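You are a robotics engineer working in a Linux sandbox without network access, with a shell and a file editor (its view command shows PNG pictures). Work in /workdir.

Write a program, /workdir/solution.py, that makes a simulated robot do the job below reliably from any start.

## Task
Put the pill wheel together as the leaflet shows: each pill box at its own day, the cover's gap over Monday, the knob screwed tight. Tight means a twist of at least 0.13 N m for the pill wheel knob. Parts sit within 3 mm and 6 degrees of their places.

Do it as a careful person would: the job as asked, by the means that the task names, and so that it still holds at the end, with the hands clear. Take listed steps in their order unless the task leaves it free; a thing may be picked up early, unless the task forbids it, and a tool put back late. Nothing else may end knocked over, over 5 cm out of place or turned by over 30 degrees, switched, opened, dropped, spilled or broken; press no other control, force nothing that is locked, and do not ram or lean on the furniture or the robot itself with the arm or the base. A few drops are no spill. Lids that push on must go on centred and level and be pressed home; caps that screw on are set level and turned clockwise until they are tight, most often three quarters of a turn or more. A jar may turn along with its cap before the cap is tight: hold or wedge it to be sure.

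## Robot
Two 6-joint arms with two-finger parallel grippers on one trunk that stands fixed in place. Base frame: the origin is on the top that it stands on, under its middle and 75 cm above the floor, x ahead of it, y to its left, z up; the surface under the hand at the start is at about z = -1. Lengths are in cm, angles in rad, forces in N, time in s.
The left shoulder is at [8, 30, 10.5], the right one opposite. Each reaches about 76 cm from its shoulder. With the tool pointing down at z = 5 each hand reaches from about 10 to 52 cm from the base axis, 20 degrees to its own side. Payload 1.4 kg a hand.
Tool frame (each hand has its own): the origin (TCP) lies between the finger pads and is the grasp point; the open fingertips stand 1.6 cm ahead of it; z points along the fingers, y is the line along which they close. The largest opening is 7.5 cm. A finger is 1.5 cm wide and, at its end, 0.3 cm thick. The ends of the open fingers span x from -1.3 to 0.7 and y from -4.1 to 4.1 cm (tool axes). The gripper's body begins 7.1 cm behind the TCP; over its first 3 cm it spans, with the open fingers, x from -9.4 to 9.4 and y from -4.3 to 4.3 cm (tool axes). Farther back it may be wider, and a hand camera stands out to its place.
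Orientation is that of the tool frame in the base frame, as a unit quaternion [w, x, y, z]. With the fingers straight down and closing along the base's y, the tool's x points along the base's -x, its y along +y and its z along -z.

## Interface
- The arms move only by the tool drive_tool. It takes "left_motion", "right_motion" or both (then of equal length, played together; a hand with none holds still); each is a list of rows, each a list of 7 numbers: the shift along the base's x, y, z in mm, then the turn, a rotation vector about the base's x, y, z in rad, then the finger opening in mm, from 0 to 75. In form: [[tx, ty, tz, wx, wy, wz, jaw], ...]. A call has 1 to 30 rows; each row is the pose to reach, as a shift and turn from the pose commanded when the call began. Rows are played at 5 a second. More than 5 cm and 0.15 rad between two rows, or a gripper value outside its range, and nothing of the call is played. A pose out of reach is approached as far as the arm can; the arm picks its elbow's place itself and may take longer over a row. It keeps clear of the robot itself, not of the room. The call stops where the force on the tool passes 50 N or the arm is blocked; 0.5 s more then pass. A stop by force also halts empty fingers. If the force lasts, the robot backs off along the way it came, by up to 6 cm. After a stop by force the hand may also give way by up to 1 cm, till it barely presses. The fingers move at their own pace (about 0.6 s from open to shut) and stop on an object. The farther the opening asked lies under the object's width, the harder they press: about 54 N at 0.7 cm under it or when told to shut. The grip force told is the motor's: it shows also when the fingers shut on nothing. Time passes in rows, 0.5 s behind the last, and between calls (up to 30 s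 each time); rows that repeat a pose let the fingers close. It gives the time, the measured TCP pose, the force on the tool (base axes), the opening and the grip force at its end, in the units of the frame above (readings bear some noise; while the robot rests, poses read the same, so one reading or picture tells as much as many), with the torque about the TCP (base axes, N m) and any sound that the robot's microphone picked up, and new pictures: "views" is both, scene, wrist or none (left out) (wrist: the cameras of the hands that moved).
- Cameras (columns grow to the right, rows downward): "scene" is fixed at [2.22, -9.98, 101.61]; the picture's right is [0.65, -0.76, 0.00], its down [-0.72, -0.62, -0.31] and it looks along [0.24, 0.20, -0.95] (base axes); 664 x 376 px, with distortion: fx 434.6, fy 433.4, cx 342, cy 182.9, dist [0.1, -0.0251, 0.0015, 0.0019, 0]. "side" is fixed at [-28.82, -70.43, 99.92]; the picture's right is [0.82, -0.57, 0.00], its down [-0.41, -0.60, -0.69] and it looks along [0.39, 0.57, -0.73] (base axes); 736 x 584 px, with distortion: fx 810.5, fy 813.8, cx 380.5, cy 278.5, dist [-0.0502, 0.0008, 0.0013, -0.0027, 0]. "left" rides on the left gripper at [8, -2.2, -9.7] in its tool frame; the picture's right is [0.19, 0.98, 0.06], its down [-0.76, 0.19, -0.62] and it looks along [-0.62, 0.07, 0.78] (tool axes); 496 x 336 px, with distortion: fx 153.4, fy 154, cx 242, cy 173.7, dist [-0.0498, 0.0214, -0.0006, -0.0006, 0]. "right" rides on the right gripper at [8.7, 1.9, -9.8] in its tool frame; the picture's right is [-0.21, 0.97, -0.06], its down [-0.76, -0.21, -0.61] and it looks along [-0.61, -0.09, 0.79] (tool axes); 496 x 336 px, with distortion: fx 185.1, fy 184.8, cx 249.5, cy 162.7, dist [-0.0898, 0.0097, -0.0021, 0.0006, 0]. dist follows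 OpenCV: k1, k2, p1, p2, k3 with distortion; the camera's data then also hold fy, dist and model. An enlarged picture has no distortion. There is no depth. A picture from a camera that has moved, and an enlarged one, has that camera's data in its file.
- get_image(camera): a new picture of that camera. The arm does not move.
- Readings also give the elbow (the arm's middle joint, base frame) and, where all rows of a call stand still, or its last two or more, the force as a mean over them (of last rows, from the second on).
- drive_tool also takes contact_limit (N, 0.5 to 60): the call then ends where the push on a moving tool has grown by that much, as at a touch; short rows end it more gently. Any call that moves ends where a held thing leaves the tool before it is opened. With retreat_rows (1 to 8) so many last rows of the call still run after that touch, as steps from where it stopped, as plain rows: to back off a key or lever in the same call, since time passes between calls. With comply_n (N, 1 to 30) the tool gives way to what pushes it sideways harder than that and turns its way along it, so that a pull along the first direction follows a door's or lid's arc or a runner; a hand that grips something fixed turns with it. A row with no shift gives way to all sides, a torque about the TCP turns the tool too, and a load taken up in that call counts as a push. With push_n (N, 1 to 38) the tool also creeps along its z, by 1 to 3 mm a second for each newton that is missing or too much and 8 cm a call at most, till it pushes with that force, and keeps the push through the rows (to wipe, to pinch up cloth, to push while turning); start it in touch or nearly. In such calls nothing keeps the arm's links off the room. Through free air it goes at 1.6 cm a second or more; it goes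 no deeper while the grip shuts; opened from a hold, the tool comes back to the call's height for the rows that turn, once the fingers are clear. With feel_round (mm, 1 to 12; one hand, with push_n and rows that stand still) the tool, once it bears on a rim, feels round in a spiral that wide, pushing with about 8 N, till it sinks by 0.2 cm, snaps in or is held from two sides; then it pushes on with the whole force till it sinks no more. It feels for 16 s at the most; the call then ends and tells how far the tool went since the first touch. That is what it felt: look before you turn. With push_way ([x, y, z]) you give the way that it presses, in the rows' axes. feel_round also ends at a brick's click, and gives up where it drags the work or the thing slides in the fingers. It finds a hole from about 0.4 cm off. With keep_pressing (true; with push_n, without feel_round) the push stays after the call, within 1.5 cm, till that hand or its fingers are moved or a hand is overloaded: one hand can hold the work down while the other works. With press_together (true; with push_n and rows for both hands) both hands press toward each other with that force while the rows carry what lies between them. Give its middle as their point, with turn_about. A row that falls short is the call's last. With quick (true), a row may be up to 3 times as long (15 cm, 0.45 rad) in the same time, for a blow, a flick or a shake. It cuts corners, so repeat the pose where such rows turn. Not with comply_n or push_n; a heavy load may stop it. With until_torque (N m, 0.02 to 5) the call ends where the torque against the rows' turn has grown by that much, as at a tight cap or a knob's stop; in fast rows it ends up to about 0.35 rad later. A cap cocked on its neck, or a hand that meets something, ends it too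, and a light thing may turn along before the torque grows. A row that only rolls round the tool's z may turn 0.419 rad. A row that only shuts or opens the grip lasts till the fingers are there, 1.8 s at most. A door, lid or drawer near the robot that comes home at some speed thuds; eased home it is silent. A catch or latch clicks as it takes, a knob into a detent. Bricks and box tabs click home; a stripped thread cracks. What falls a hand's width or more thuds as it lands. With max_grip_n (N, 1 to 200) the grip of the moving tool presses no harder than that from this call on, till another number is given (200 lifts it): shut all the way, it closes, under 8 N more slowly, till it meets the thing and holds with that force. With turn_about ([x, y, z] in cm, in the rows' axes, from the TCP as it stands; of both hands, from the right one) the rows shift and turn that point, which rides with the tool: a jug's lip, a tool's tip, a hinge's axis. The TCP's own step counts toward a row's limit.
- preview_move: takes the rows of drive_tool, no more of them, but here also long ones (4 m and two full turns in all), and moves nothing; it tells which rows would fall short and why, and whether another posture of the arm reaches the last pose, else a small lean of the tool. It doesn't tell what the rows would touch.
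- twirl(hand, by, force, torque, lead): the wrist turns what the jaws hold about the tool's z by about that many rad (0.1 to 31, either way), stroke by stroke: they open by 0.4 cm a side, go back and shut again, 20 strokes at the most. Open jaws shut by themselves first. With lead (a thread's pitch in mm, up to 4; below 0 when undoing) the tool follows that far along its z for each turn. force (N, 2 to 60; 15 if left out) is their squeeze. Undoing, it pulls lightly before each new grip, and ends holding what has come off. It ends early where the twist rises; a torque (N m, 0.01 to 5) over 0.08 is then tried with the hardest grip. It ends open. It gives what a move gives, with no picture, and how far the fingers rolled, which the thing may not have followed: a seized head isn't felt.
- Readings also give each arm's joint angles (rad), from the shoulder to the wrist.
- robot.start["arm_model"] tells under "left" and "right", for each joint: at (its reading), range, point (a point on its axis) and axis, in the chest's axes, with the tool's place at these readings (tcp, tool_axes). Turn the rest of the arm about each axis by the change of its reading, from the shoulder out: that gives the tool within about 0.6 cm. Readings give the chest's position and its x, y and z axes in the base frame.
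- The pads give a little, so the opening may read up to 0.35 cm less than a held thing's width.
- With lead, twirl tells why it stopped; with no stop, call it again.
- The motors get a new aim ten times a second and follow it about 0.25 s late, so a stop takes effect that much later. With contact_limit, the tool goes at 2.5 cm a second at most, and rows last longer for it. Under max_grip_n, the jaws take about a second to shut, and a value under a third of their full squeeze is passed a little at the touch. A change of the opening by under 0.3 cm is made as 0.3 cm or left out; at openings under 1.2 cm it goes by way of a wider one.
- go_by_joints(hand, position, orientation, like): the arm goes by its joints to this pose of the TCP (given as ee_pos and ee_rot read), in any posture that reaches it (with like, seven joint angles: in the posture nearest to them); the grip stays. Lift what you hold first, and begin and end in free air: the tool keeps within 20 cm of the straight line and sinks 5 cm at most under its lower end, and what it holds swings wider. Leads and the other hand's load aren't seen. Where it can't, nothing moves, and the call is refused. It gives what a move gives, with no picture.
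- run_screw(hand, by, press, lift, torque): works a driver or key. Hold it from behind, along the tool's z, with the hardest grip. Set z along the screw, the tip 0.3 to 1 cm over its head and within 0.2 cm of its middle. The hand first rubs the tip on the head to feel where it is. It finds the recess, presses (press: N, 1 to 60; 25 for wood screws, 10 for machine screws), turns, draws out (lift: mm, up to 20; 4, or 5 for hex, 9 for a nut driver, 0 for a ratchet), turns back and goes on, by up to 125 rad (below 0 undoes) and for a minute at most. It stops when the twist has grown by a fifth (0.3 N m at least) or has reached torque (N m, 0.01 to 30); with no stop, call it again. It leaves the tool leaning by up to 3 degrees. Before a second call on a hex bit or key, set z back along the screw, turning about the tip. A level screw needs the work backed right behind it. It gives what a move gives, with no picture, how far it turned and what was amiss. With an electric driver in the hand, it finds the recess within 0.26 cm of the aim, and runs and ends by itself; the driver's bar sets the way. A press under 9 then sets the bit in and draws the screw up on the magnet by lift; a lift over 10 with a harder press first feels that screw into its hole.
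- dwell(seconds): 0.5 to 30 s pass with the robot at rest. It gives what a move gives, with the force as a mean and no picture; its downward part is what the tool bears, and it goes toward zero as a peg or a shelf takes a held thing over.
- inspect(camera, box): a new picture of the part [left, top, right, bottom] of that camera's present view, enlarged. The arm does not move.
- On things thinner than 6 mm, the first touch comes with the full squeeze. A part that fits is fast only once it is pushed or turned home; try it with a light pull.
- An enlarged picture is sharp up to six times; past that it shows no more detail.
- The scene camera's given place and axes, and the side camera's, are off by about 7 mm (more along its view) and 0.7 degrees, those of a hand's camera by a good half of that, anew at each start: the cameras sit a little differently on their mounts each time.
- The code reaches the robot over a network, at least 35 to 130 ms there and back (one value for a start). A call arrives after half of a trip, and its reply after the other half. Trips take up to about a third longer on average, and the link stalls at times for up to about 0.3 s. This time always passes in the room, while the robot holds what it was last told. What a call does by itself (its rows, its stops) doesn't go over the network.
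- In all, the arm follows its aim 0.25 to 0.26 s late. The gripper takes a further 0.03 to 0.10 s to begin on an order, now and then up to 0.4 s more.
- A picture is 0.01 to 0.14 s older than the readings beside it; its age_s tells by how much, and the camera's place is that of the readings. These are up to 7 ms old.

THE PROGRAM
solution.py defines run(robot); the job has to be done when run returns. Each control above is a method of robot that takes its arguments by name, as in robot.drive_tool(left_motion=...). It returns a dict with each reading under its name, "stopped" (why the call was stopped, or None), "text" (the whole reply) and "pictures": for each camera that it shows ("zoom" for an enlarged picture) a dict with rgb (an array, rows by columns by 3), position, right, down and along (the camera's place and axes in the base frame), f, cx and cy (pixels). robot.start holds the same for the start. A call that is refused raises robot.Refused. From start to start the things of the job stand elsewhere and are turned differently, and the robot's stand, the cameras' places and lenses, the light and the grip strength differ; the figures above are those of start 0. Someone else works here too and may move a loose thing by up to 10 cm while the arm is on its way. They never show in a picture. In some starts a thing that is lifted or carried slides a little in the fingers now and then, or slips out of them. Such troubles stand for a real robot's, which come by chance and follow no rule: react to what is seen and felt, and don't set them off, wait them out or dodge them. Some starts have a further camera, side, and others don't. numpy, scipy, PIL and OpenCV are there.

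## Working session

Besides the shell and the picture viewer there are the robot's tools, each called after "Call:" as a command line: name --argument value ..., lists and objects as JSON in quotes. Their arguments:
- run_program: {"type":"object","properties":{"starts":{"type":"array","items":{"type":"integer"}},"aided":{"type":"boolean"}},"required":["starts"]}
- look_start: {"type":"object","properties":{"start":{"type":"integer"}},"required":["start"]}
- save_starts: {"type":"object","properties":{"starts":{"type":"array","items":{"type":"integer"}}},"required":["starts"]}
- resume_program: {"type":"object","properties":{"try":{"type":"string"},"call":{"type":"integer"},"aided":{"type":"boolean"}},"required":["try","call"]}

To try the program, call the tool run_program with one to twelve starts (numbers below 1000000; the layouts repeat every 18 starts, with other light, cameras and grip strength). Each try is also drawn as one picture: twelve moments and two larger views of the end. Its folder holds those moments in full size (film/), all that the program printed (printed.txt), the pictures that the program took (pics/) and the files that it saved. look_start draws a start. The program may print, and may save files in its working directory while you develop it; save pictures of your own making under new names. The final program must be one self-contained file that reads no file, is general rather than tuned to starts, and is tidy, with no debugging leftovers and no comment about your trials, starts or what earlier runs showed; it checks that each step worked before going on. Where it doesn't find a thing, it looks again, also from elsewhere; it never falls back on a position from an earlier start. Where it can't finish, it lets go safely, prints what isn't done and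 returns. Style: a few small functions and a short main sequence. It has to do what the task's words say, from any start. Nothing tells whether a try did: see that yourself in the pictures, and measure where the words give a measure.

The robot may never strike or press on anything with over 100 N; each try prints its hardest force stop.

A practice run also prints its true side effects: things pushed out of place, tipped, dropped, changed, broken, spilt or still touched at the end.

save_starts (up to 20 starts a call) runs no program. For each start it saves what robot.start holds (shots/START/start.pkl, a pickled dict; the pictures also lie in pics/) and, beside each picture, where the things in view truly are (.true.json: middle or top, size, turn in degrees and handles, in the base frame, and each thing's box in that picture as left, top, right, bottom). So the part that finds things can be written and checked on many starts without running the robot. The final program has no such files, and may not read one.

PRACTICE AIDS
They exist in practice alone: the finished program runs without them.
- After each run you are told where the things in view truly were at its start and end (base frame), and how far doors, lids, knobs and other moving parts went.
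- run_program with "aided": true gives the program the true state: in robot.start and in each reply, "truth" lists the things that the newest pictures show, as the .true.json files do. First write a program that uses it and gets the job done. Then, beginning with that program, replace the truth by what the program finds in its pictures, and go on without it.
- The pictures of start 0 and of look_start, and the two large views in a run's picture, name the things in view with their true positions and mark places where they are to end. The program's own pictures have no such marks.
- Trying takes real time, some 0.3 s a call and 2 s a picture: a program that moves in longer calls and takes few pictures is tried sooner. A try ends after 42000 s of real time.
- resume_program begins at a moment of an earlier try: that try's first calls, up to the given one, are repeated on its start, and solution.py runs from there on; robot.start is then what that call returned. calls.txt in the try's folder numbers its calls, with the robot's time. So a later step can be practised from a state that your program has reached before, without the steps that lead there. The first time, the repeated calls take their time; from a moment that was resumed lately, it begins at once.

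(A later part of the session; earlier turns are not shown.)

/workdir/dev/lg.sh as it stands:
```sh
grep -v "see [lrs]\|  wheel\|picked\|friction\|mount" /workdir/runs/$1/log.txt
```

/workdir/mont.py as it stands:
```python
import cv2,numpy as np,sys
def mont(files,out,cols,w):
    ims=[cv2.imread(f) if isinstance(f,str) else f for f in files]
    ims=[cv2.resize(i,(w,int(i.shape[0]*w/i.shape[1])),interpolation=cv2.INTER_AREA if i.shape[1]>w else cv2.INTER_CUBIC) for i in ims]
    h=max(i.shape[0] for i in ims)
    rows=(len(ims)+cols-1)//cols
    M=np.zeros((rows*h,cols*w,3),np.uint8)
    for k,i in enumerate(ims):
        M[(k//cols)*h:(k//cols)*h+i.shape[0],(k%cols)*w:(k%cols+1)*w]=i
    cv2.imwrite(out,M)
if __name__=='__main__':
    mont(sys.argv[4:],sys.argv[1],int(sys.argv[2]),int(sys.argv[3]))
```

```bash
cd /workdir && grep -h "LOWER\|INSERTED\|does not go" runs/027_start43/log.txt | cut -c1-150; echo; grep -h "LOWER\|INSERTED\|does not go" runs/027_start42/log.txt | cut -c1-150
```

```text
[74 140s] LOWER Mon (7.2) (0.6 -0.1 -0.3 0.9 -0.9 0.4) aim (0.0 0.0) cam (-2 9 12) L (20)
[74 140s] INSERTED Monday box 15
[147 259s] LOWER Tue (6.2) (0.1 1.0 0.7 0.6 0.6 -0.1) aim (0.0 0.0) cam (-2 9 12) L (19)
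[147 259s] INSERTED Tuesday box 15
[200 342s] LOWER Wed (4.6) (0.1 1.0 2.3 -0.5 1.5 0.5) aim (0.0 -0.0) cam (-2 -10 11) L (28)
[200 342s] INSERTED Wednesday box 19
[232 392s] LOWER Thu (6.6) (0.3 -0.1 0.3 0.1 0.9 -0.5) aim (0.0 0.0) cam (2 -11 10) L (16)
[232 392s] INSERTED Thursday box 17
[273 448s] LOWER Fri (0.6) (-0.1 -0.2 6.3 -0.1 -0.8 -0.0) aim (0.0 0.0) cam (-3 -7 14) L (37)
[297 473s] LOWER Fri (0.6) (-0.3 -0.1 6.3 -0.2 -1.1 -0.0) aim (0.1 0.3) cam (-3 -7 14) L (40)
[321 498s] LOWER Fri (0.4) (0.4 -0.5 6.5 -0.8 -2.4 -0.4) aim (0.0 -0.5) cam (-3 -7 14) L (41)
[331 509s] LOWER Fri (1.0) (0.3 -0.1 5.9 0.5 0.1 0.5) aim (0.5 0.8) cam (-2 -7 14) L (37)
[352 530s] LOWER Fri (0.6) (-0.1 -0.2 6.3 -0.6 -2.0 -0.3) aim (-0.9 -0.2) cam (-2 -7 14) L (41)
[379 560s] LOWER Fri (1.2) (0.3 0.1 5.7 1.1 0.2 0.6) aim (0.9 -0.3) cam (-2 -7 14) L (35)
[390 570s] LOWER Fri (0.9) (-0.6 0.5 6.0 0.3 -0.7 0.5) aim (-0.3 1.1) cam (-2 -7 14) L (41)
[403 583s] LOWER Fri (0.7) (-0.3 0.1 6.2 0.0 -0.9 0.4) aim (-0.4 -0.7) cam (-2 -7 14) L (38)
[404 584s] SETBACK insert the Friday box does not go into its seat share 0.86
[442 644s] LOWER Fri (6.4) (0.3 -0.1 0.5 -0.5 -1.8 -0.2) aim (0.0 0.0) cam (-2 -11 10) L (26)
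[442 644s] INSERTED Friday box 12
[468 683s] LOWER Sat (7.6) (0.5 0.5 -0.7 -0.2 -0.7 -0.3) aim (0.0 0.0) cam (2 -11 10) L (19)
[468 683s] INSERTED Saturday box 11
[503 736s] LOWER Sun (1.6) (0.5 0.3 5.3 1.6 -0.2 -0.5) aim (0.0 0.0) cam (2 9 12) L (37)
[516 749s] LOWER Sun (2.0) (-0.4 -0.2 4.9 0.6 0.7 0.3) aim (-0.3 -1.1) cam (2 9 12) L (37)
[532 765s] LOWER Sun (2.3) (-0.4 0.2 4.6 0.9 0.8 -0.2) aim (0.0 -0.5) cam (2 9 12) L (36)
[546 780s] LOWER Sun (2.0) (-0.4 -0.1 4.9 0.5 1.0 0.0) aim (0.0 -1.0) cam (2 9 12) L (36)
[560 794s] LOWER Sun (-0.4) (-2.3 -1.1 7.3 0.0 1.2 0.6) aim (-0.9 -0.2) cam (2 9 12) L (43)
[576 810s] LOWER Sun (1.9) (0.4 -0.1 5.0 0.5 0.7 -0.1) aim (0.9 -0.2) cam (2 9 12) L (36)
[585 818s] LOWER Sun (2.1) (0.2 0.0 4.8 0.4 0.6 0.2) aim (-0.3 1.1) cam (2 9 12) L (37)
[599 832s] LOWER Sun (-0.7) (-1.8 -2.9 7.6 0.7 0.9 0.2) aim (-0.9 -2.5) cam (2 9 12) L (43)
[600 833s] SETBACK insert the Sunday box does not go into its seat share 1.00
[639 904s] LOWER Sun (6.1) (-0.3 -0.7 0.8 -1.9 -1.6 0.2) aim (0.0 0.0) cam (2 -10 11) L (25)
[639 904s] INSERTED Sunday box 12
[678 958s] LOWER cov (6.9) (-0.4 0.1 20.7 0.1 1.3 0.3) aim (0.0 0.0) cam (-7 5 11) L (27)
[678 958s] INSERTED cover 15
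[713 1008s] LOWER kno (2.6) (-0.4 0.2 8.7 -1.8 -1.4 179.6) aim (0.0 0.0) cam (-5 -7 11) L (27)
[728 1023s] LOWER kno (5.5) (-0.9 -0.9 5.8 -0.8 -1.3 179.6) aim (-1.0 -1.5) cam (-5 -7 11) L (18)
[728 1023s] INSERTED knob 31

[65 123s] LOWER Mon (7.3) (0.4 1.0 -0.4 -1.0 0.7 0.1) aim (0.0 0.0) cam (2 -9 12) L (24)
[65 123s] INSERTED Monday box 10
[94 162s] LOWER Tue (-1.4) (-1.4 -9.2 8.2 -3.0 0.0 -0.5) aim (0.0 0.0) cam (2 -5 15) L (35)
[106 174s] LOWER Tue (-1.2) (-3.6 -7.9 8.1 -2.6 0.4 -0.1) aim (0.2 -0.4) cam (2 -5 15) L (36)
[126 196s] LOWER Tue (-1.6) (2.0 -8.3 8.5 -2.7 -1.2 0.4) aim (0.0 -0.5) cam (2 -5 15) L (38)
[142 212s] LOWER Tue (-1.8) (2.7 -8.8 8.7 -2.8 -1.0 0.3) aim (0.6 0.0) cam (2 -5 15) L (37)
[155 226s] LOWER Tue (-1.1) (-5.3 -8.5 8.0 -3.8 0.8 -0.7) aim (-0.9 -0.2) cam (2 -5 15) L (35)
[165 236s] LOWER Tue (-1.7) (3.2 -9.1 8.6 -2.8 -1.1 0.3) aim (1.0 -0.9) cam (2 -5 15) L (38)
[174 245s] LOWER Tue (-1.7) (-3.5 -8.1 8.6 -3.6 0.5 -0.5) aim (-0.3 1.1) cam (2 -5 15) L (36)
[184 255s] LOWER Tue (-2.1) (-2.7 -9.6 9.0 -4.7 1.2 -0.4) aim (-0.4 -1.6) cam (2 -5 15) L (38)
[185 256s] SETBACK insert the Tuesday box does not go into its seat share 0.98
[225 319s] LOWER Tue (3.5) (0.3 -0.1 3.4 -0.9 -0.8 -0.2) aim (0.0 0.0) cam (2 -10 11) L (39)
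[225 319s] INSERTED Tuesday box 13
[281 416s] LOWER Wed (-0.5) (-0.5 -0.4 7.4 0.5 -2.8 0.7) aim (0.0 0.0) cam (2 -9 12) L (40)
[296 433s] LOWER Wed (-0.5) (0.2 -1.2 7.4 -0.2 -2.3 0.8) aim (0.1 -0.4) cam (2 -9 12) L (40)
[306 443s] LOWER Wed (-0.4) (-0.7 -1.1 7.3 -0.5 -2.2 0.7) aim (0.0 -0.5) cam (2 -9 12) L (40)
[317 454s] LOWER Wed (-0.5) (-0.5 -1.7 7.4 -0.8 -2.6 0.2) aim (0.5 0.3) cam (1 -9 12) L (36)
[327 465s] LOWER Wed (-0.4) (-2.7 -1.9 7.2 -1.0 -1.7 -0.1) aim (-0.9 -0.2) cam (2 -9 12) L (41)
[340 478s] LOWER Wed (-0.3) (-0.2 -2.0 7.1 -0.9 -1.9 0.1) aim (0.9 -0.8) cam (2 -9 12) L (40)
[357 497s] LOWER Wed (-0.2) (-1.0 -2.0 7.1 -1.4 -1.7 0.1) aim (-0.3 1.1) cam (2 -9 12) L (43)
[369 509s] LOWER Wed (-0.2) (-1.0 -1.1 7.1 -0.5 -2.1 0.3) aim (-0.5 -1.2) cam (2 -9 12) L (42)
[370 511s] SETBACK insert the Wednesday box does not go into its seat share 0.90
[415 584s] LOWER Wed (2.5) (0.4 -0.0 4.4 -0.2 -2.7 0.2) aim (0.0 0.0) cam (2 -9 12) L (33)
[426 595s] LOWER Wed (-0.4) (-0.7 2.6 7.2 -0.0 -2.3 0.2) aim (-0.3 1.9) cam (2 -9 12) L (39)
[437 606s] LOWER Wed (3.3) (0.3 -0.1 3.6 -0.2 -2.4 -0.2) aim (0.0 -0.5) cam (2 -9 12) L (33)
[437 606s] INSERTED Wednesday box 37
[483 676s] LOWER Thu (1.0) (0.2 0.1 5.9 1.5 -1.0 -0.4) aim (-0.0 0.0) cam (-2 8 13) L (36)
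[493 686s] LOWER Thu (7.5) (1.0 -0.7 -0.6 1.5 -1.6 -0.0) aim (0.2 -0.6) cam (-2 8 12) L (25)
[493 686s] INSERTED Thursday box 23
[523 724s] LOWER Fri (1.6) (-0.2 0.6 5.3 1.7 0.4 -0.2) aim (0.0 0.0) cam (-2 9 12) L (43)
[542 744s] LOWER Fri (7.7) (0.2 -1.0 -0.8 1.7 0.3 0.3) aim (0.3 -1.1) cam (-2 9 12) L (24)
[542 744s] INSERTED Friday box 37
[573 784s] LOWER Sat (5.4) (-0.5 0.5 1.5 1.7 1.9 -0.0) aim (0.0 0.0) cam (2 -9 12) L (22)
[573 784s] INSERTED Saturday box 18
[600 823s] LOWER Sun (5.9) (-0.6 -0.9 1.0 -1.2 1.3 -0.5) aim (0.0 0.0) cam (2 -12 8) L (22)
[600 823s] INSERTED Sunday box 11
[634 860s] LOWER cov (8.1) (0.4 -0.2 19.5 -2.4 0.4 0.5) aim (0.0 0.0) cam (-4 -7 11) L (20)
[634 860s] INSERTED cover 13
[689 944s] LOWER kno (3.8) (-0.2 0.1 7.5 -1.5 2.2 74.9) aim (0.0 0.0) cam (-8 -2 11) L (31)
[689 944s] INSERTED knob 12
```

```bash
cd /workdir && bash dev/lg.sh 027_start49 | cut -c1-220
```

```text
[15 30s] SETBACK see_wheel the wheel is not where it was share 0.26
[16 30s] SETBACK see_wheel the wheel is not where it was share 0.40
[17 30s] SETBACK see_wheel the wheel is not where it was share 0.12
[18 30s] SETBACK see_wheel the wheel is not where it was share 0.15
[19 30s] SETBACK see_wheel the wheel is not where it was share 0.30
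[41 81s] calib resid max (3.2) at 29 of 89 rms (0.73)
[41 81s] calib ['(-51 25 -3 44 -10 -25)', '(42 -11 4 -67 16 -36)'] table (-0.56) dia (19.49) wheel (31.8 -7.3) (-82.7)
[51 81s] SURVEY wheel (31.8 -7.3) (-82.7) dia (19.49) Mo(37.5 24.4 141.8) Tu(47.9 -31.5 -68.8) We(33.9 14.3 144.9) Th(27.2 -28.1 -13.5) Fr(29.1 22.4 -173.9) Sa(31.5 39.6 86.1) Su(16.2 -0.1 -137.0) co(29.2 -42.1 57.6) kn(
[51 81s] PLAN Monday box left from (37.5 24.4 -0.6) lean (0) w (4.3) to (26.7 -8.0 1.3) True
[81 147s] LOWER Mon (6.2) (0.1 0.3 1.2 -0.7 -0.4 -0.1) aim (0.0 0.0) cam (2 -9 12) L (21)
[81 147s] INSERTED Monday box 20
[85 151s] SEATED Monday box (0.1 -0.3 -1.0 -2.4 -1.3 0.6)
[85 151s] PLAN Tuesday box right from (47.9 -31.5 -0.6) lean (0) w (4.3) to (22.0 10.0 -0.6) False
[107 196s] PLAN Tuesday box left from (22.1 10.0 -0.7) lean (10) w (4.3) to (27.8 -3.8 1.3) True
[136 244s] LOWER Tue (6.7) (-0.4 0.4 0.7 -0.0 -2.2 -0.3) aim (0.0 0.0) cam (2 -10 11) L (22)
[136 244s] INSERTED Tuesday box 19
[140 249s] SEATED Tuesday box (-0.4 1.6 -1.6 -2.5 -1.4 0.1)
[140 249s] PLAN Wednesday box left from (33.9 14.3 -0.6) lean (0) w (4.3) to (32.1 -2.2 1.4) True
[166 286s] LOWER Wed (6.1) (-0.1 -1.3 1.3 0.4 -0.7 -0.4) aim (0.0 0.0) cam (-2 8 12) L (25)
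[166 286s] INSERTED Wednesday box 15
[170 290s] SEATED Wednesday box (0.5 0.0 -1.1 1.3 -1.1 -0.3)
[170 290s] PLAN Thursday box right from (27.2 -28.1 -0.6) lean (10) w (4.3) to (35.8 -4.4 1.3) True
[197 334s] LOWER Thu (6.7) (0.3 0.9 0.7 -0.1 2.0 0.8) aim (-0.0 0.0) cam (-2 -10 10) L (14)
[197 334s] INSERTED Thursday box 16
[201 338s] SEATED Thursday box (-0.0 0.4 -0.3 0.6 1.2 1.3)
[201 338s] PLAN Friday box left from (29.1 22.4 -0.6) lean (0) w (4.3) to (26.0 10.0 -0.6) False
[217 376s] PLAN Friday box right from (26.4 10.3 -1.1) lean (10) w (4.3) to (36.5 -8.9 1.5) True
[246 423s] LOWER Fri (7.5) (0.1 -0.1 -0.1 -1.1 1.0 0.1) aim (0.0 0.0) cam (-2 -10 10) L (15)
[246 423s] INSERTED Friday box 15
[250 427s] SEATED Friday box (0.4 -0.3 -0.3 0.0 0.3 -0.1)
[250 427s] PLAN Saturday box left from (31.5 39.6 -0.6) lean (0) w (4.3) to (26.0 10.0 -0.6) False
[266 463s] PLAN Saturday box right from (25.8 10.1 -1.0) lean (10) w (4.3) to (33.5 -12.1 1.4) True
[294 511s] LOWER Sat (7.7) (0.3 0.0 -0.3 -0.9 -1.8 -0.5) aim (0.0 0.0) cam (-3 -10 11) L (22)
[294 511s] INSERTED Saturday box 12
[298 515s] SEATED Saturday box (0.3 0.5 -0.9 0.1 0.3 0.3)
[298 515s] PLAN Sunday box left from (16.2 -0.1 -0.6) lean (20) w (4.3) to (29.1 -11.6 1.4) True
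[341 581s] LOWER Sun (-0.7) (2.5 4.3 8.1 -0.9 -0.6 0.7) aim (0.0 0.0) cam (2 -11 10) L (45)
[351 591s] LOWER Sun (0.5) (0.6 -0.7 6.9 -1.0 -0.9 -0.4) aim (0.1 -0.7) cam (2 -11 9) L (45)
[365 605s] LOWER Sun (-1.3) (0.5 -0.1 8.7 0.3 0.6 1.1) aim (0.0 -0.5) cam (2 -11 9) L (48)
[381 622s] LOWER Sun (-0.1) (0.7 -0.6 7.5 -0.8 0.1 -1.0) aim (0.7 -0.9) cam (2 -11 9) L (46)
[396 638s] LOWER Sun (-1.1) (-0.9 0.5 8.5 -0.2 -0.1 -0.6) aim (-0.9 -0.2) cam (2 -11 9) L (47)
[405 647s] LOWER Sun (3.7) (0.4 -1.0 3.7 -0.4 0.5 0.3) aim (1.0 -1.8) cam (2 -11 9) L (38)
[405 647s] INSERTED Sunday box 96
[409 651s] SEATED Sunday box (0.7 0.8 -0.2 -1.0 0.0 1.4)
[415 667s] SETBACK see_part the Monday box is not where it should be share 0.23
[416 667s] SETBACK see_part the Tuesday box is not where it should be share 0.46
[424 673s] SETBACK see_part the Monday box is not where it should be share 0.30
[425 673s] MISPLACED ['Monday box'] (2.5 0.2 -1.0 -2.1 -1.6 0.3) (1.7 -3.3 -0.0 -0.5 4.3 -3.1) (-1.0 -1.5 -1.9 -0.4 1.0 -0.8) (1.4 0.1 -2.0 -0.5 0.0 1.1) (1.8 -1.1 -1.5 -0.7 0.5 -0.9) (1.8 -1.1 0.2 -1.0 -0.7 0.1) (2.1 0.
[425 673s] PLAN Monday box left from (26.4 -8.0 0.9) lean (20) w (4.3) to (26.7 -7.9 1.3) True
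[430 692s] PLAN Monday box right from (26.9 -9.0 1.8) lean (20) w (4.3) to (26.7 -7.9 1.3) True
[435 712s] SETBACK see_part the Monday box is not where it should be share 0.47
[442 722s] SETBACK see_part the Monday box is not where it should be share 0.41
[443 722s] SETBACK see_part the Monday box is not where it should be share 0.36
[449 739s] SETBACK see_part the Monday box is not where it should be share 0.42
[450 739s] SETBACK see_part the Monday box is not where it should be share 0.36
[454 753s] SETBACK see_part the Monday box is not where it should be share 0.42
[455 753s] SETBACK see_part the Monday box is not where it should be share 0.32
[457 753s] SETBACK see_part the Monday box is not where it should be share 0.00
[459 753s] SETBACK see_part the Monday box is not where it should be share 0.00
[463 769s] SETBACK see_part the Monday box is not where it should be share 0.38
[464 769s] SETBACK see_part the Monday box is not where it should be share 0.37
[466 769s] SETBACK see_part the Monday box is not where it should be share 0.00
[468 769s] SETBACK see_part the Monday box is not where it should be share 0.12
[472 786s] SETBACK see_part the Monday box is not where it should be share 0.42
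[473 786s] SETBACK see_part the Monday box is not where it should be share 0.35
[475 786s] SETBACK see_part the Monday box is not where it should be share 0.28
[476 786s] SETBACK see_part the Monday box is not where it should be share 0.30
[478 786s] SURVEY wheel (31.7 -7.3) (-83.1) dia (19.49) Mo(26.3 -8.8 37.3) co(29.2 -42.1 57.6) kn(36.1 -20.6 10.2)
[483 811s] SETBACK see_part the Monday box is not where it should be share 0.34
[492 816s] SETBACK see_part the Monday box is not where it should be share 0.28
[493 816s] MISPLACED ['Monday box'] (4.2 7.5 6.6 0.4 0.3 -150.3) (1.4 -2.9 0.6 -0.8 3.8 -3.2) (0.9 0.5 -2.4 -0.1 0.0 -0.6) (1.0 2.3 -2.4 -0.1 0.3 1.4) (-0.3 -0.1 -1.7 -0.9 0.8 -0.6) (-0.2 -1.9 -0.1 -1.3 -0.7 0.4) (1.6 -1
[493 816s] PLAN Monday box right from (26.3 -8.8 1.6) lean (30) w (4.3) to (26.7 -7.9 1.3) True
[496 824s] SETBACK see_part the Monday box is not where it should be share 0.43
[502 830s] SETBACK see_part the Monday box is not where it should be share 0.44
[503 830s] SETBACK see_part the Monday box is not where it should be share 0.37
[509 848s] SETBACK see_part the Monday box is not where it should be share 0.41
[510 848s] SETBACK see_part the Monday box is not where it should be share 0.39
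[514 862s] SETBACK see_part the Monday box is not where it should be share 0.42
[515 862s] SETBACK see_part the Monday box is not where it should be share 0.36
[517 862s] SETBACK see_part the Monday box is not where it should be share 0.00
[519 862s] SETBACK see_part the Monday box is not where it should be share 0.00
[523 878s] SETBACK see_part the Monday box is not where it should be share 0.44
[524 878s] SETBACK see_part the Monday box is not where it should be share 0.34
[526 878s] SETBACK see_part the Monday box is not where it should be share 0.00
[528 878s] SETBACK see_part the Monday box is not where it should be share 0.16
[532 894s] SETBACK see_part the Monday box is not where it should be share 0.40
[533 894s] SETBACK see_part the Monday box is not where it should be share 0.34
[535 894s] SETBACK see_part the Monday box is not where it should be share 0.23
[536 894s] SETBACK see_part the Monday box is not where it should be share 0.29
[538 894s] SETBACK see_part the Monday box is not where it should be share 0.51
[539 894s] SETBACK see_part the Monday box is not where it should be share 0.43
[539 894s] SURVEY wheel (31.7 -7.3) (-83.1) dia (19.49) Mo? co(29.2 -42.1 57.6) kn(36.1 -20.6 10.1)
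[544 921s] SETBACK see_part the Monday box is not where it should be share 0.19
[553 926s] SETBACK see_part the Monday box is not where it should be share 0.21
[553 926s] Traceback (most recent call last):
  File "solution.py", line 1349, in run
    try: _run(_Rob(robot))
         ~~~~^^^^^^^^^^^^^
  File "solution.py", line 1290, in run
    if not persist(bench, step):
           ~~~~~~~^^^^^^^^^^^^^
  File "solution.py", line 1272, in persist
    step(bench)
    ~~~~^^^^^^^
  File "solution.py", line 1187, in check_boxes
    for box in misplaced(bench, bench.boxes):
               ~~~~~~~~~^^^^^^^^^^^^^^^^^^^^
  File "solution.py", line 1332, in f
    if after: after(o,b,*a,**k)
              ~~~~~^^^^^^^^^^^^
  File "solution.py", line 1377, in <lambda>
    _wrap('misplaced',lambda o,b,bench,parts:LOG('MISPLACED',[p.name for p in o],*[D6(bench.offset(p),np.eye(4)) for p in parts]))
                                                                                      ~~~~~~~~~~~~^^^
  File "solution.py", line 574, in offset
    return inv(self.wheel @ self.seat(part)) @ part.pose
           ~~~~~~~~~~~~~~~~~~~~~~~~~~~~~~~~~~^~~~~~~~~~~
ValueError: matmul: Input operand 1 does not have enough dimensions (has 0, gufunc core with signature (n?,k),(k,m?)->(n?,m?) requires 1)

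[553 926s] END real 1147
```

```bash
cd /workdir && sed -n '/^\[294/,/^\[351/p' runs/027_start49/log.txt | cut -c1-200; awk '$1>=295 && $1<=345' runs/027_start49/joints.txt | cut -c1-200; ls runs/027_start49/fit | tr '\n' ' '
```

```text
[294 511s]   wheel 0.84 d (0.3 0.3 0.1 0.7 -0.2 0.0) load (0.3 0.0 -0.3 -0.9 -1.8 -0.5)
[294 511s] LOWER Sat (7.7) (0.3 0.0 -0.3 -0.9 -1.8 -0.5) aim (0.0 0.0) cam (-3 -10 11) L (22)
[294 511s] INSERTED Saturday box 12
[297 515s]   wheel 0.51 d (-1.2 0.4 0.3 -0.4 -0.1 0.1)
[298 515s]   see r Sat 0.85 d (-0.7 0.7 0.1 1.9 -0.3 0.9) seat (0.3 0.5 -0.9 0.1 0.3 0.3)
[298 515s] SEATED Saturday box (0.3 0.5 -0.9 0.1 0.3 0.3)
[298 515s] PLAN Sunday box left from (16.2 -0.1 -0.6) lean (20) w (4.3) to (29.1 -11.6 1.4) True
[303 531s]   see l Sun 0.95 d (-4.7 -4.6 -2.3 0.1 0.4 0.4) z (-0.23)
[305 533s]   see l Sun 0.88 d (0.2 0.0 0.2 -0.3 0.2 -0.2) z (-0.21)
[309 540s]   see l Sun 0.97 d (-0.9 -0.5 0.3 -0.1 -0.3 -0.3) z (1.22)
[309 540s]   picked gap 4.25 grip 16.3 hold (-2.1 -0.5 -1.7 -0.1 -0.6 0.2)
[311 544s]   see l Sun 0.96 d (0.0 -0.1 -0.0 -0.1 0.1 0.1) seat (0.1 -1.2 45.1 -0.3 -0.2 -1.1)
[312 544s]   wheel 0.95 d (0.8 -1.2 0.2 -0.1 0.2 0.3) load (-0.3 -2.9 44.8 -0.2 -0.0 -1.4)
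[317 551s]   see l Sun 0.85 d (-0.3 0.3 0.3 0.5 1.0 0.5) seat (5.3 3.6 18.4 0.3 -0.9 0.3)
[318 551s]   wheel 0.98 d (-3.0 -0.7 0.2 0.2 -0.0 -0.4) load (3.0 6.1 18.5 0.3 -1.1 0.7)
[329 565s]   wheel 0.99 d (0.6 0.5 0.3 -0.1 0.1 0.2) load (2.9 5.6 18.3 0.2 -1.1 0.7)
[341 581s]   wheel 0.98 d (-0.5 0.2 -1.6 -0.0 0.2 0.0) load (2.5 4.3 8.1 -0.9 -0.6 0.7)
[341 581s] LOWER Sun (-0.7) (2.5 4.3 8.1 -0.9 -0.6 0.7) aim (0.0 0.0) cam (2 -11 10) L (45)
[344 584s]   see l Sun 0.88 d (-1.5 0.9 0.9 0.1 0.9 -0.3) seat (0.0 -0.8 12.2 -0.5 -0.5 -0.4)
[345 584s]   wheel 0.96 d (0.2 -1.0 2.5 0.0 -0.4 -0.2) load (-0.9 -1.2 9.9 -0.9 -0.7 -0.3)
[349 588s]   wheel 0.97 d (-0.2 -0.0 -0.7 -0.1 0.2 0.0) load (0.2 -0.5 10.1 -0.8 -1.0 -0.4)
[351 591s]   wheel 0.96 d (-0.4 0.4 -1.1 0.2 0.0 -0.0) load (0.6 -0.7 6.9 -1.0 -0.9 -0.4)
295 r 4 moved (0.1 3.4 0.0 -9.2 -0.6 0.0) lead (-0.8 18.4 -2.4 -2.2 0.9 0.7) F (-2.6 -1.0 2.0) (-0.05 0.07 -0.01)
296 r 9 moved (1.9 -15.3 -92.1 115.0 0.2 -0.6) lead (-1.4 -22.4 -17.7 11.6 4.2 3.2) F (-0.5 -1.1 -2.7) (0.05 0.00 0.02)
300 r 27 moved (-2476.0 -545.4 157.9 401.2 -48.8 -212.8) lead (-5.4 10.9 -18.0 -6.9 -3.3 -8.4) F (1.3 3.2 -3.9) (0.06 0.00 -0.03)
302 l 29 moved (3158.8 324.6 105.3 -601.6 132.1 426.9) lead (10.4 22.8 7.5 -15.9 6.4 12.5) F (1.0 0.1 2.2) (0.10 0.00 -0.06)
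304 l 7 moved (27.2 39.6 39.4 -76.6 12.3 35.4) lead (6.7 19.9 11.4 -12.3 10.0 13.7) F (1.9 -0.5 2.7) (0.06 0.06 -0.07)
306 l 7 moved (-7.3 30.6 61.4 -92.7 -15.3 -3.5) lead (-7.2 16.5 12.7 -14.0 -13.2 -15.0) F (-0.7 -0.3 2.9) (0.04 0.02 0.09)
307 l 4 moved (0.8 1.2 3.5 -4.0 -0.5 -3.8) lead (-8.0 15.3 9.2 -10.0 -12.7 -11.2) F (-1.5 -0.4 1.9) (0.07 0.01 0.10)
308 l 6 moved (1.2 -24.2 -33.6 59.9 1.8 -0.3) lead (0.1 -14.4 -23.5 14.1 -2.8 1.2) F (0.3 -0.3 -3.3) (-0.08 -0.04 -0.01)
310 l 13 moved (-204.9 584.7 -1002.1 426.0 14.4 51.3) lead (-5.1 20.5 -20.5 12.8 -3.4 8.3) F (-3.6 8.0 -4.0) (-0.04 -0.06 -0.03)
313 l 9 moved (2.7 3.0 100.7 -129.5 14.7 24.5) lead (-1.8 26.1 18.3 0.7 7.7 12.6) F (0.2 0.3 3.1) (0.03 0.04 -0.08)
314 l 4 moved (-0.8 -0.2 6.8 -7.0 -2.8 -1.9) lead (-8.8 28.1 13.3 33.1 -17.6 -12.1) F (0.0 -2.6 2.5) (0.06 0.01 0.05)
315 l 4 moved (-3.9 -0.7 0.6 -1.2 -8.6 0.4) lead (-5.6 30.5 -19.6 36.0 -9.9 0.5) F (-3.2 4.8 -0.9) (-0.05 -0.13 0.02)
316 l 4 moved (6.3 0.4 -1.8 1.6 4.5 -0.2) lead (4.6 31.9 -18.6 36.2 12.7 0.7) F (0.2 2.5 0.0) (-0.10 0.07 -0.02)
319 l 4 moved (-0.5 -1.1 -0.1 -0.3 -2.8 0.5) lead (0.8 5.1 -1.8 35.9 -14.0 0.2) F (2.2 -4.0 1.0) (-0.05 -0.07 0.03)
320 l 4 moved (-1.0 0.1 -0.5 1.5 1.6 -0.2) lead (1.4 3.9 -1.4 37.1 -2.7 0.9) F (2.4 -3.2 0.1) (-0.07 -0.04 0.01)
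321 l 4 moved (1.0 -0.1 -0.0 -0.2 -1.6 0.3) lead (-0.6 4.1 -1.9 39.6 -17.6 0.4) F (1.1 -2.8 1.2) (-0.06 -0.06 -0.02)
322 l 4 moved (-0.0 0.0 0.1 0.3 1.9 0.6) lead (0.4 3.9 -2.0 39.3 -3.9 0.0) F (2.8 -4.6 2.7) (0.00 -0.04 0.02)
323 l 4 moved (0.2 0.1 0.2 0.3 -2.0 -0.6) lead (0.2 3.9 -2.1 39.1 -16.9 1.3) F (3.0 -4.5 0.8) (-0.04 -0.09 0.02)
324 l 4 moved (-0.1 -0.2 -0.0 -0.1 2.0 0.6) lead (0.5 4.2 -1.9 39.0 -4.3 0.1) F (3.0 -6.4 1.0) (0.01 -0.03 -0.01)
325 l 4 moved (-0.2 0.1 0.0 -0.1 -3.7 -1.1) lead (0.6 3.9 -1.9 39.1 -15.6 1.8) F (1.5 -3.4 0.9) (-0.06 -0.06 -0.03)
326 l 4 moved (0.1 -0.1 0.1 0.2 3.7 1.1) lead (0.2 4.0 -2.0 38.9 -5.9 -0.5) F (2.9 -4.2 0.6) (-0.07 -0.06 -0.02)
327 l 4 moved (-1.3 0.0 0.0 0.2 -3.7 -0.9) lead (1.7 4.0 -1.9 38.7 -15.4 1.6) F (2.6 -5.1 1.4) (-0.01 -0.14 0.00)
328 l 3 moved (-0.8 0.1 0.4 0.4 2.0 0.2) lead (1.2 3.9 -2.3 38.1 -4.0 0.5) F (1.4 -2.0 0.2) (-0.05 -0.07 -0.04)
330 l 3 moved (-0.0 0.1 -0.1 -0.1 -2.2 -0.4) lead (0.4 3.9 -1.8 38.3 -15.8 1.1) F (2.4 -5.9 1.1) (-0.08 -0.12 0.00)
331 l 3 moved (-1.0 0.1 -0.0 0.8 0.6 0.3) lead (1.4 3.9 -1.9 37.5 -2.6 0.4) F (0.9 -2.7 0.6) (-0.04 -0.07 0.02)
332 l 3 moved (1.5 0.1 0.0 -0.9 -0.7 -0.1) lead (-1.2 3.9 -1.9 38.5 -18.4 0.8) F (1.9 -4.9 1.4) (-0.03 -0.09 0.00)
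333 l 3 moved (-1.4 0.2 0.0 0.8 0.7 0.2) lead (1.7 3.8 -1.9 37.6 -3.3 0.5) F (0.6 -0.1 -1.1) (-0.09 -0.06 0.00)
334 l 3 moved (0.4 -0.1 0.0 -0.0 -2.2 -0.4) lead (-0.0 4.0 -1.9 37.6 -17.6 1.1) F (1.1 -2.9 1.0) (-0.05 -0.09 0.01)
335 l 3 moved (-0.6 0.0 0.2 0.1 1.6 0.3) lead (1.0 4.0 -2.1 37.5 -4.5 0.4) F (-0.8 1.0 -1.9) (-0.08 -0.07 0.00)
336 l 3 moved (1.1 -0.4 -0.1 0.4 -1.9 -0.2) lead (-0.7 4.4 -1.8 36.9 -18.2 0.8) F (1.4 -2.5 1.0) (-0.03 -0.09 0.01)
337 l 3 moved (-0.3 -0.1 -0.0 -0.3 2.1 -0.2) lead (0.7 4.1 -1.9 37.3 -5.1 0.9) F (0.3 -1.6 1.5) (-0.06 -0.09 -0.01)
338 l 3 moved (-0.6 0.4 0.1 0.1 0.4 0.5) lead (0.9 3.6 -2.0 37.2 -3.4 0.2) F (1.1 -1.9 0.1) (-0.05 -0.06 0.00)
339 l 3 moved (-0.2 -0.0 0.0 0.1 0.0 -0.1) lead (0.6 4.0 -2.0 37.1 -3.1 0.7) F (0.6 -2.7 1.5) (-0.05 -0.05 -0.03)
340 l 12 moved (0.1 23.7 2.7 -5.1 -3.6 0.6) lead (0.2 45.4 -4.6 34.6 -17.8 0.0) F (-1.8 4.9 2.2) (0.04 -0.10 -0.04)
342 l 4 moved (-0.4 -3.6 -11.7 17.0 3.3 -1.0) lead (0.8 -15.0 -31.3 31.6 -6.4 1.7) F (-0.3 1.4 -3.5) (-0.07 -0.07 -0.03)
343 l 4 moved (7.1 -34.6 65.4 -48.2 12.0 -10.9) lead (8.7 -16.8 4.8 7.3 10.8 -9.0) F (5.0 -6.8 2.1) (0.03 0.06 0.03)
011.jpg 014.jpg 015.jpg 016.jpg 017.jpg 018.jpg 019.jpg 020.jpg 022.jpg 024.jpg 026.jpg 031.jpg 032.jpg 034.jpg 036.jpg 038.jpg 041.jpg 043.jpg 044.jpg 045.jpg 046.jpg 047.jpg 048.jpg 049.jpg 050.jpg 051.jpg 054.jpg 056.jpg 061.jpg 063.jpg 064.jpg 069.jpg 070.jpg 074.jpg 081.jpg 084.jpg 085.jpg 090.jpg 095.jpg 101.jpg 107.jpg 111.jpg 113.jpg 117.jpg 120.jpg 121.jpg 123.jpg 124.jpg 126.jpg 136.jpg 139.jpg 140.jpg 143.jpg 145.jpg 151.jpg 153.jpg 154.jpg 158.jpg 159.jpg 164.jpg 166.jpg 169.jpg 170.jpg 175.jpg 177.jpg 181.jpg 183.jpg 184.jpg 186.jpg 187.jpg 192.jpg 197.jpg 200.jpg 201.jpg 206.jpg 208.jpg 212.jpg 217.jpg 223.jpg 225.jpg 231.jpg 233.jpg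 234.jpg 237.jpg 238.jpg 244.jpg 246.jpg 249.jpg 250.jpg 255.jpg 257.jpg 261.jpg 266.jpg 271.jpg 275.jpg 282.jpg 284.jpg 285.jpg 287.jpg 288.jpg 291.jpg 294.jpg 297.jpg 298.jpg 303.jpg 305.jpg 309.jpg 311.jpg 312.jpg 317.jpg 318.jpg 329.jpg 341.jpg 344.jpg 345.jpg 349.jpg 351.jpg 355.jpg 356.jpg 363.jpg 365.jpg 368.jpg 369.jpg 374.jpg 381.jpg 384.jpg 385.jpg 391.jpg 396.jpg 399.jpg 400.jpg 403.jpg 405.jpg 408.jpg 409.jpg 414.jpg 415.jpg 416.jpg 417.jpg 418.jpg 419.jpg 420.jpg 421.jpg 423.jpg 424.jpg 425.jpg 430.jpg 435.jpg 440.jpg 442.jpg 443.jpg 444.jpg 445.jpg 449.jpg 450.jpg 454.jpg 455.jpg 457.jpg 459.jpg 463.jpg 464.jpg 466.jpg 468.jpg 472.jpg 473.jpg 475.jpg 476.jpg 478.jpg 482.jpg 483.jpg 484.jpg 485.jpg 486.jpg 487.jpg 488.jpg 489.jpg 491.jpg 492.jpg 493.jpg 496.jpg 500.jpg 502.jpg 503.jpg 504.jpg 505.jpg 509.jpg 510.jpg 514.jpg 515.jpg 517.jpg 519.jpg 523.jpg 524.jpg 526.jpg 528.jpg 532.jpg 533.jpg 535.jpg 536.jpg 538.jpg 539.jpg 543.jpg 544.jpg 545.jpg 546.jpg 547.jpg 548.jpg 549.jpg 550.jpg 552.jpg 553.jpg state051.pkl state081.pkl state085.pkl state107.pkl state136.pkl state140.pkl state166.pkl state170.pkl state197.pkl state201.pkl state217.pkl state246.pkl state250.pkl state266.pkl state294.pkl state298.pkl state405.pkl state425.pkl state430.pkl state493.pkl 
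```

```bash
cd /workdir/runs/027_start49/fit && python3 /workdir/mont.py /workdir/v/a.jpg 3 640 244.jpg 285.jpg 297.jpg 312.jpg 341.jpg 405.jpg 408.jpg 414.jpg 423.jpg
```

```text
(no output)
```

View /workdir/v/a.jpg

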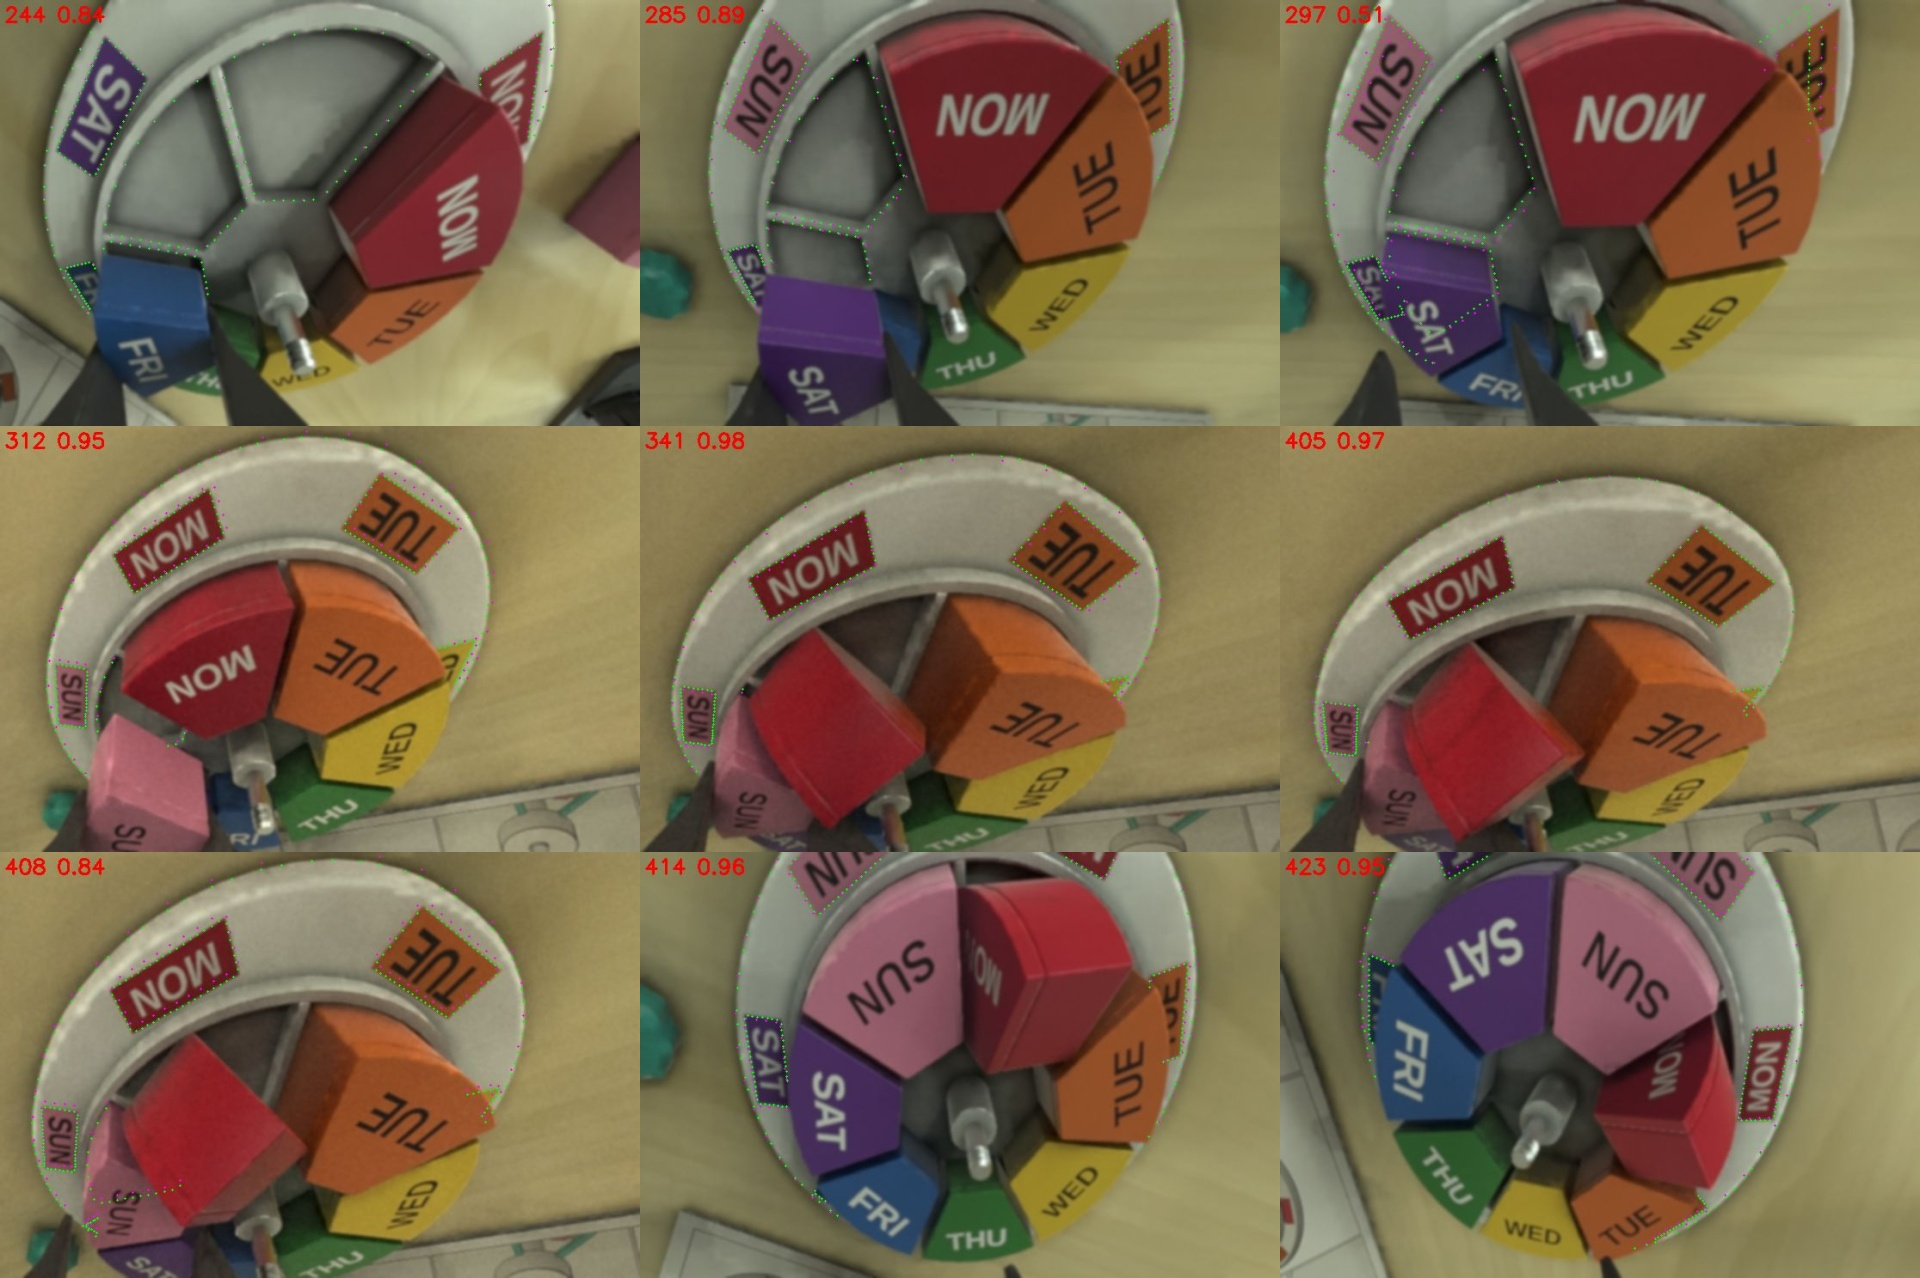

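```bash
cd /workdir/runs/027_start49/fit && python3 /workdir/mont.py /workdir/v/a.jpg 3 640 311.jpg 312.jpg 317.jpg 318.jpg 329.jpg 344.jpg
```

```text
(no output)
```

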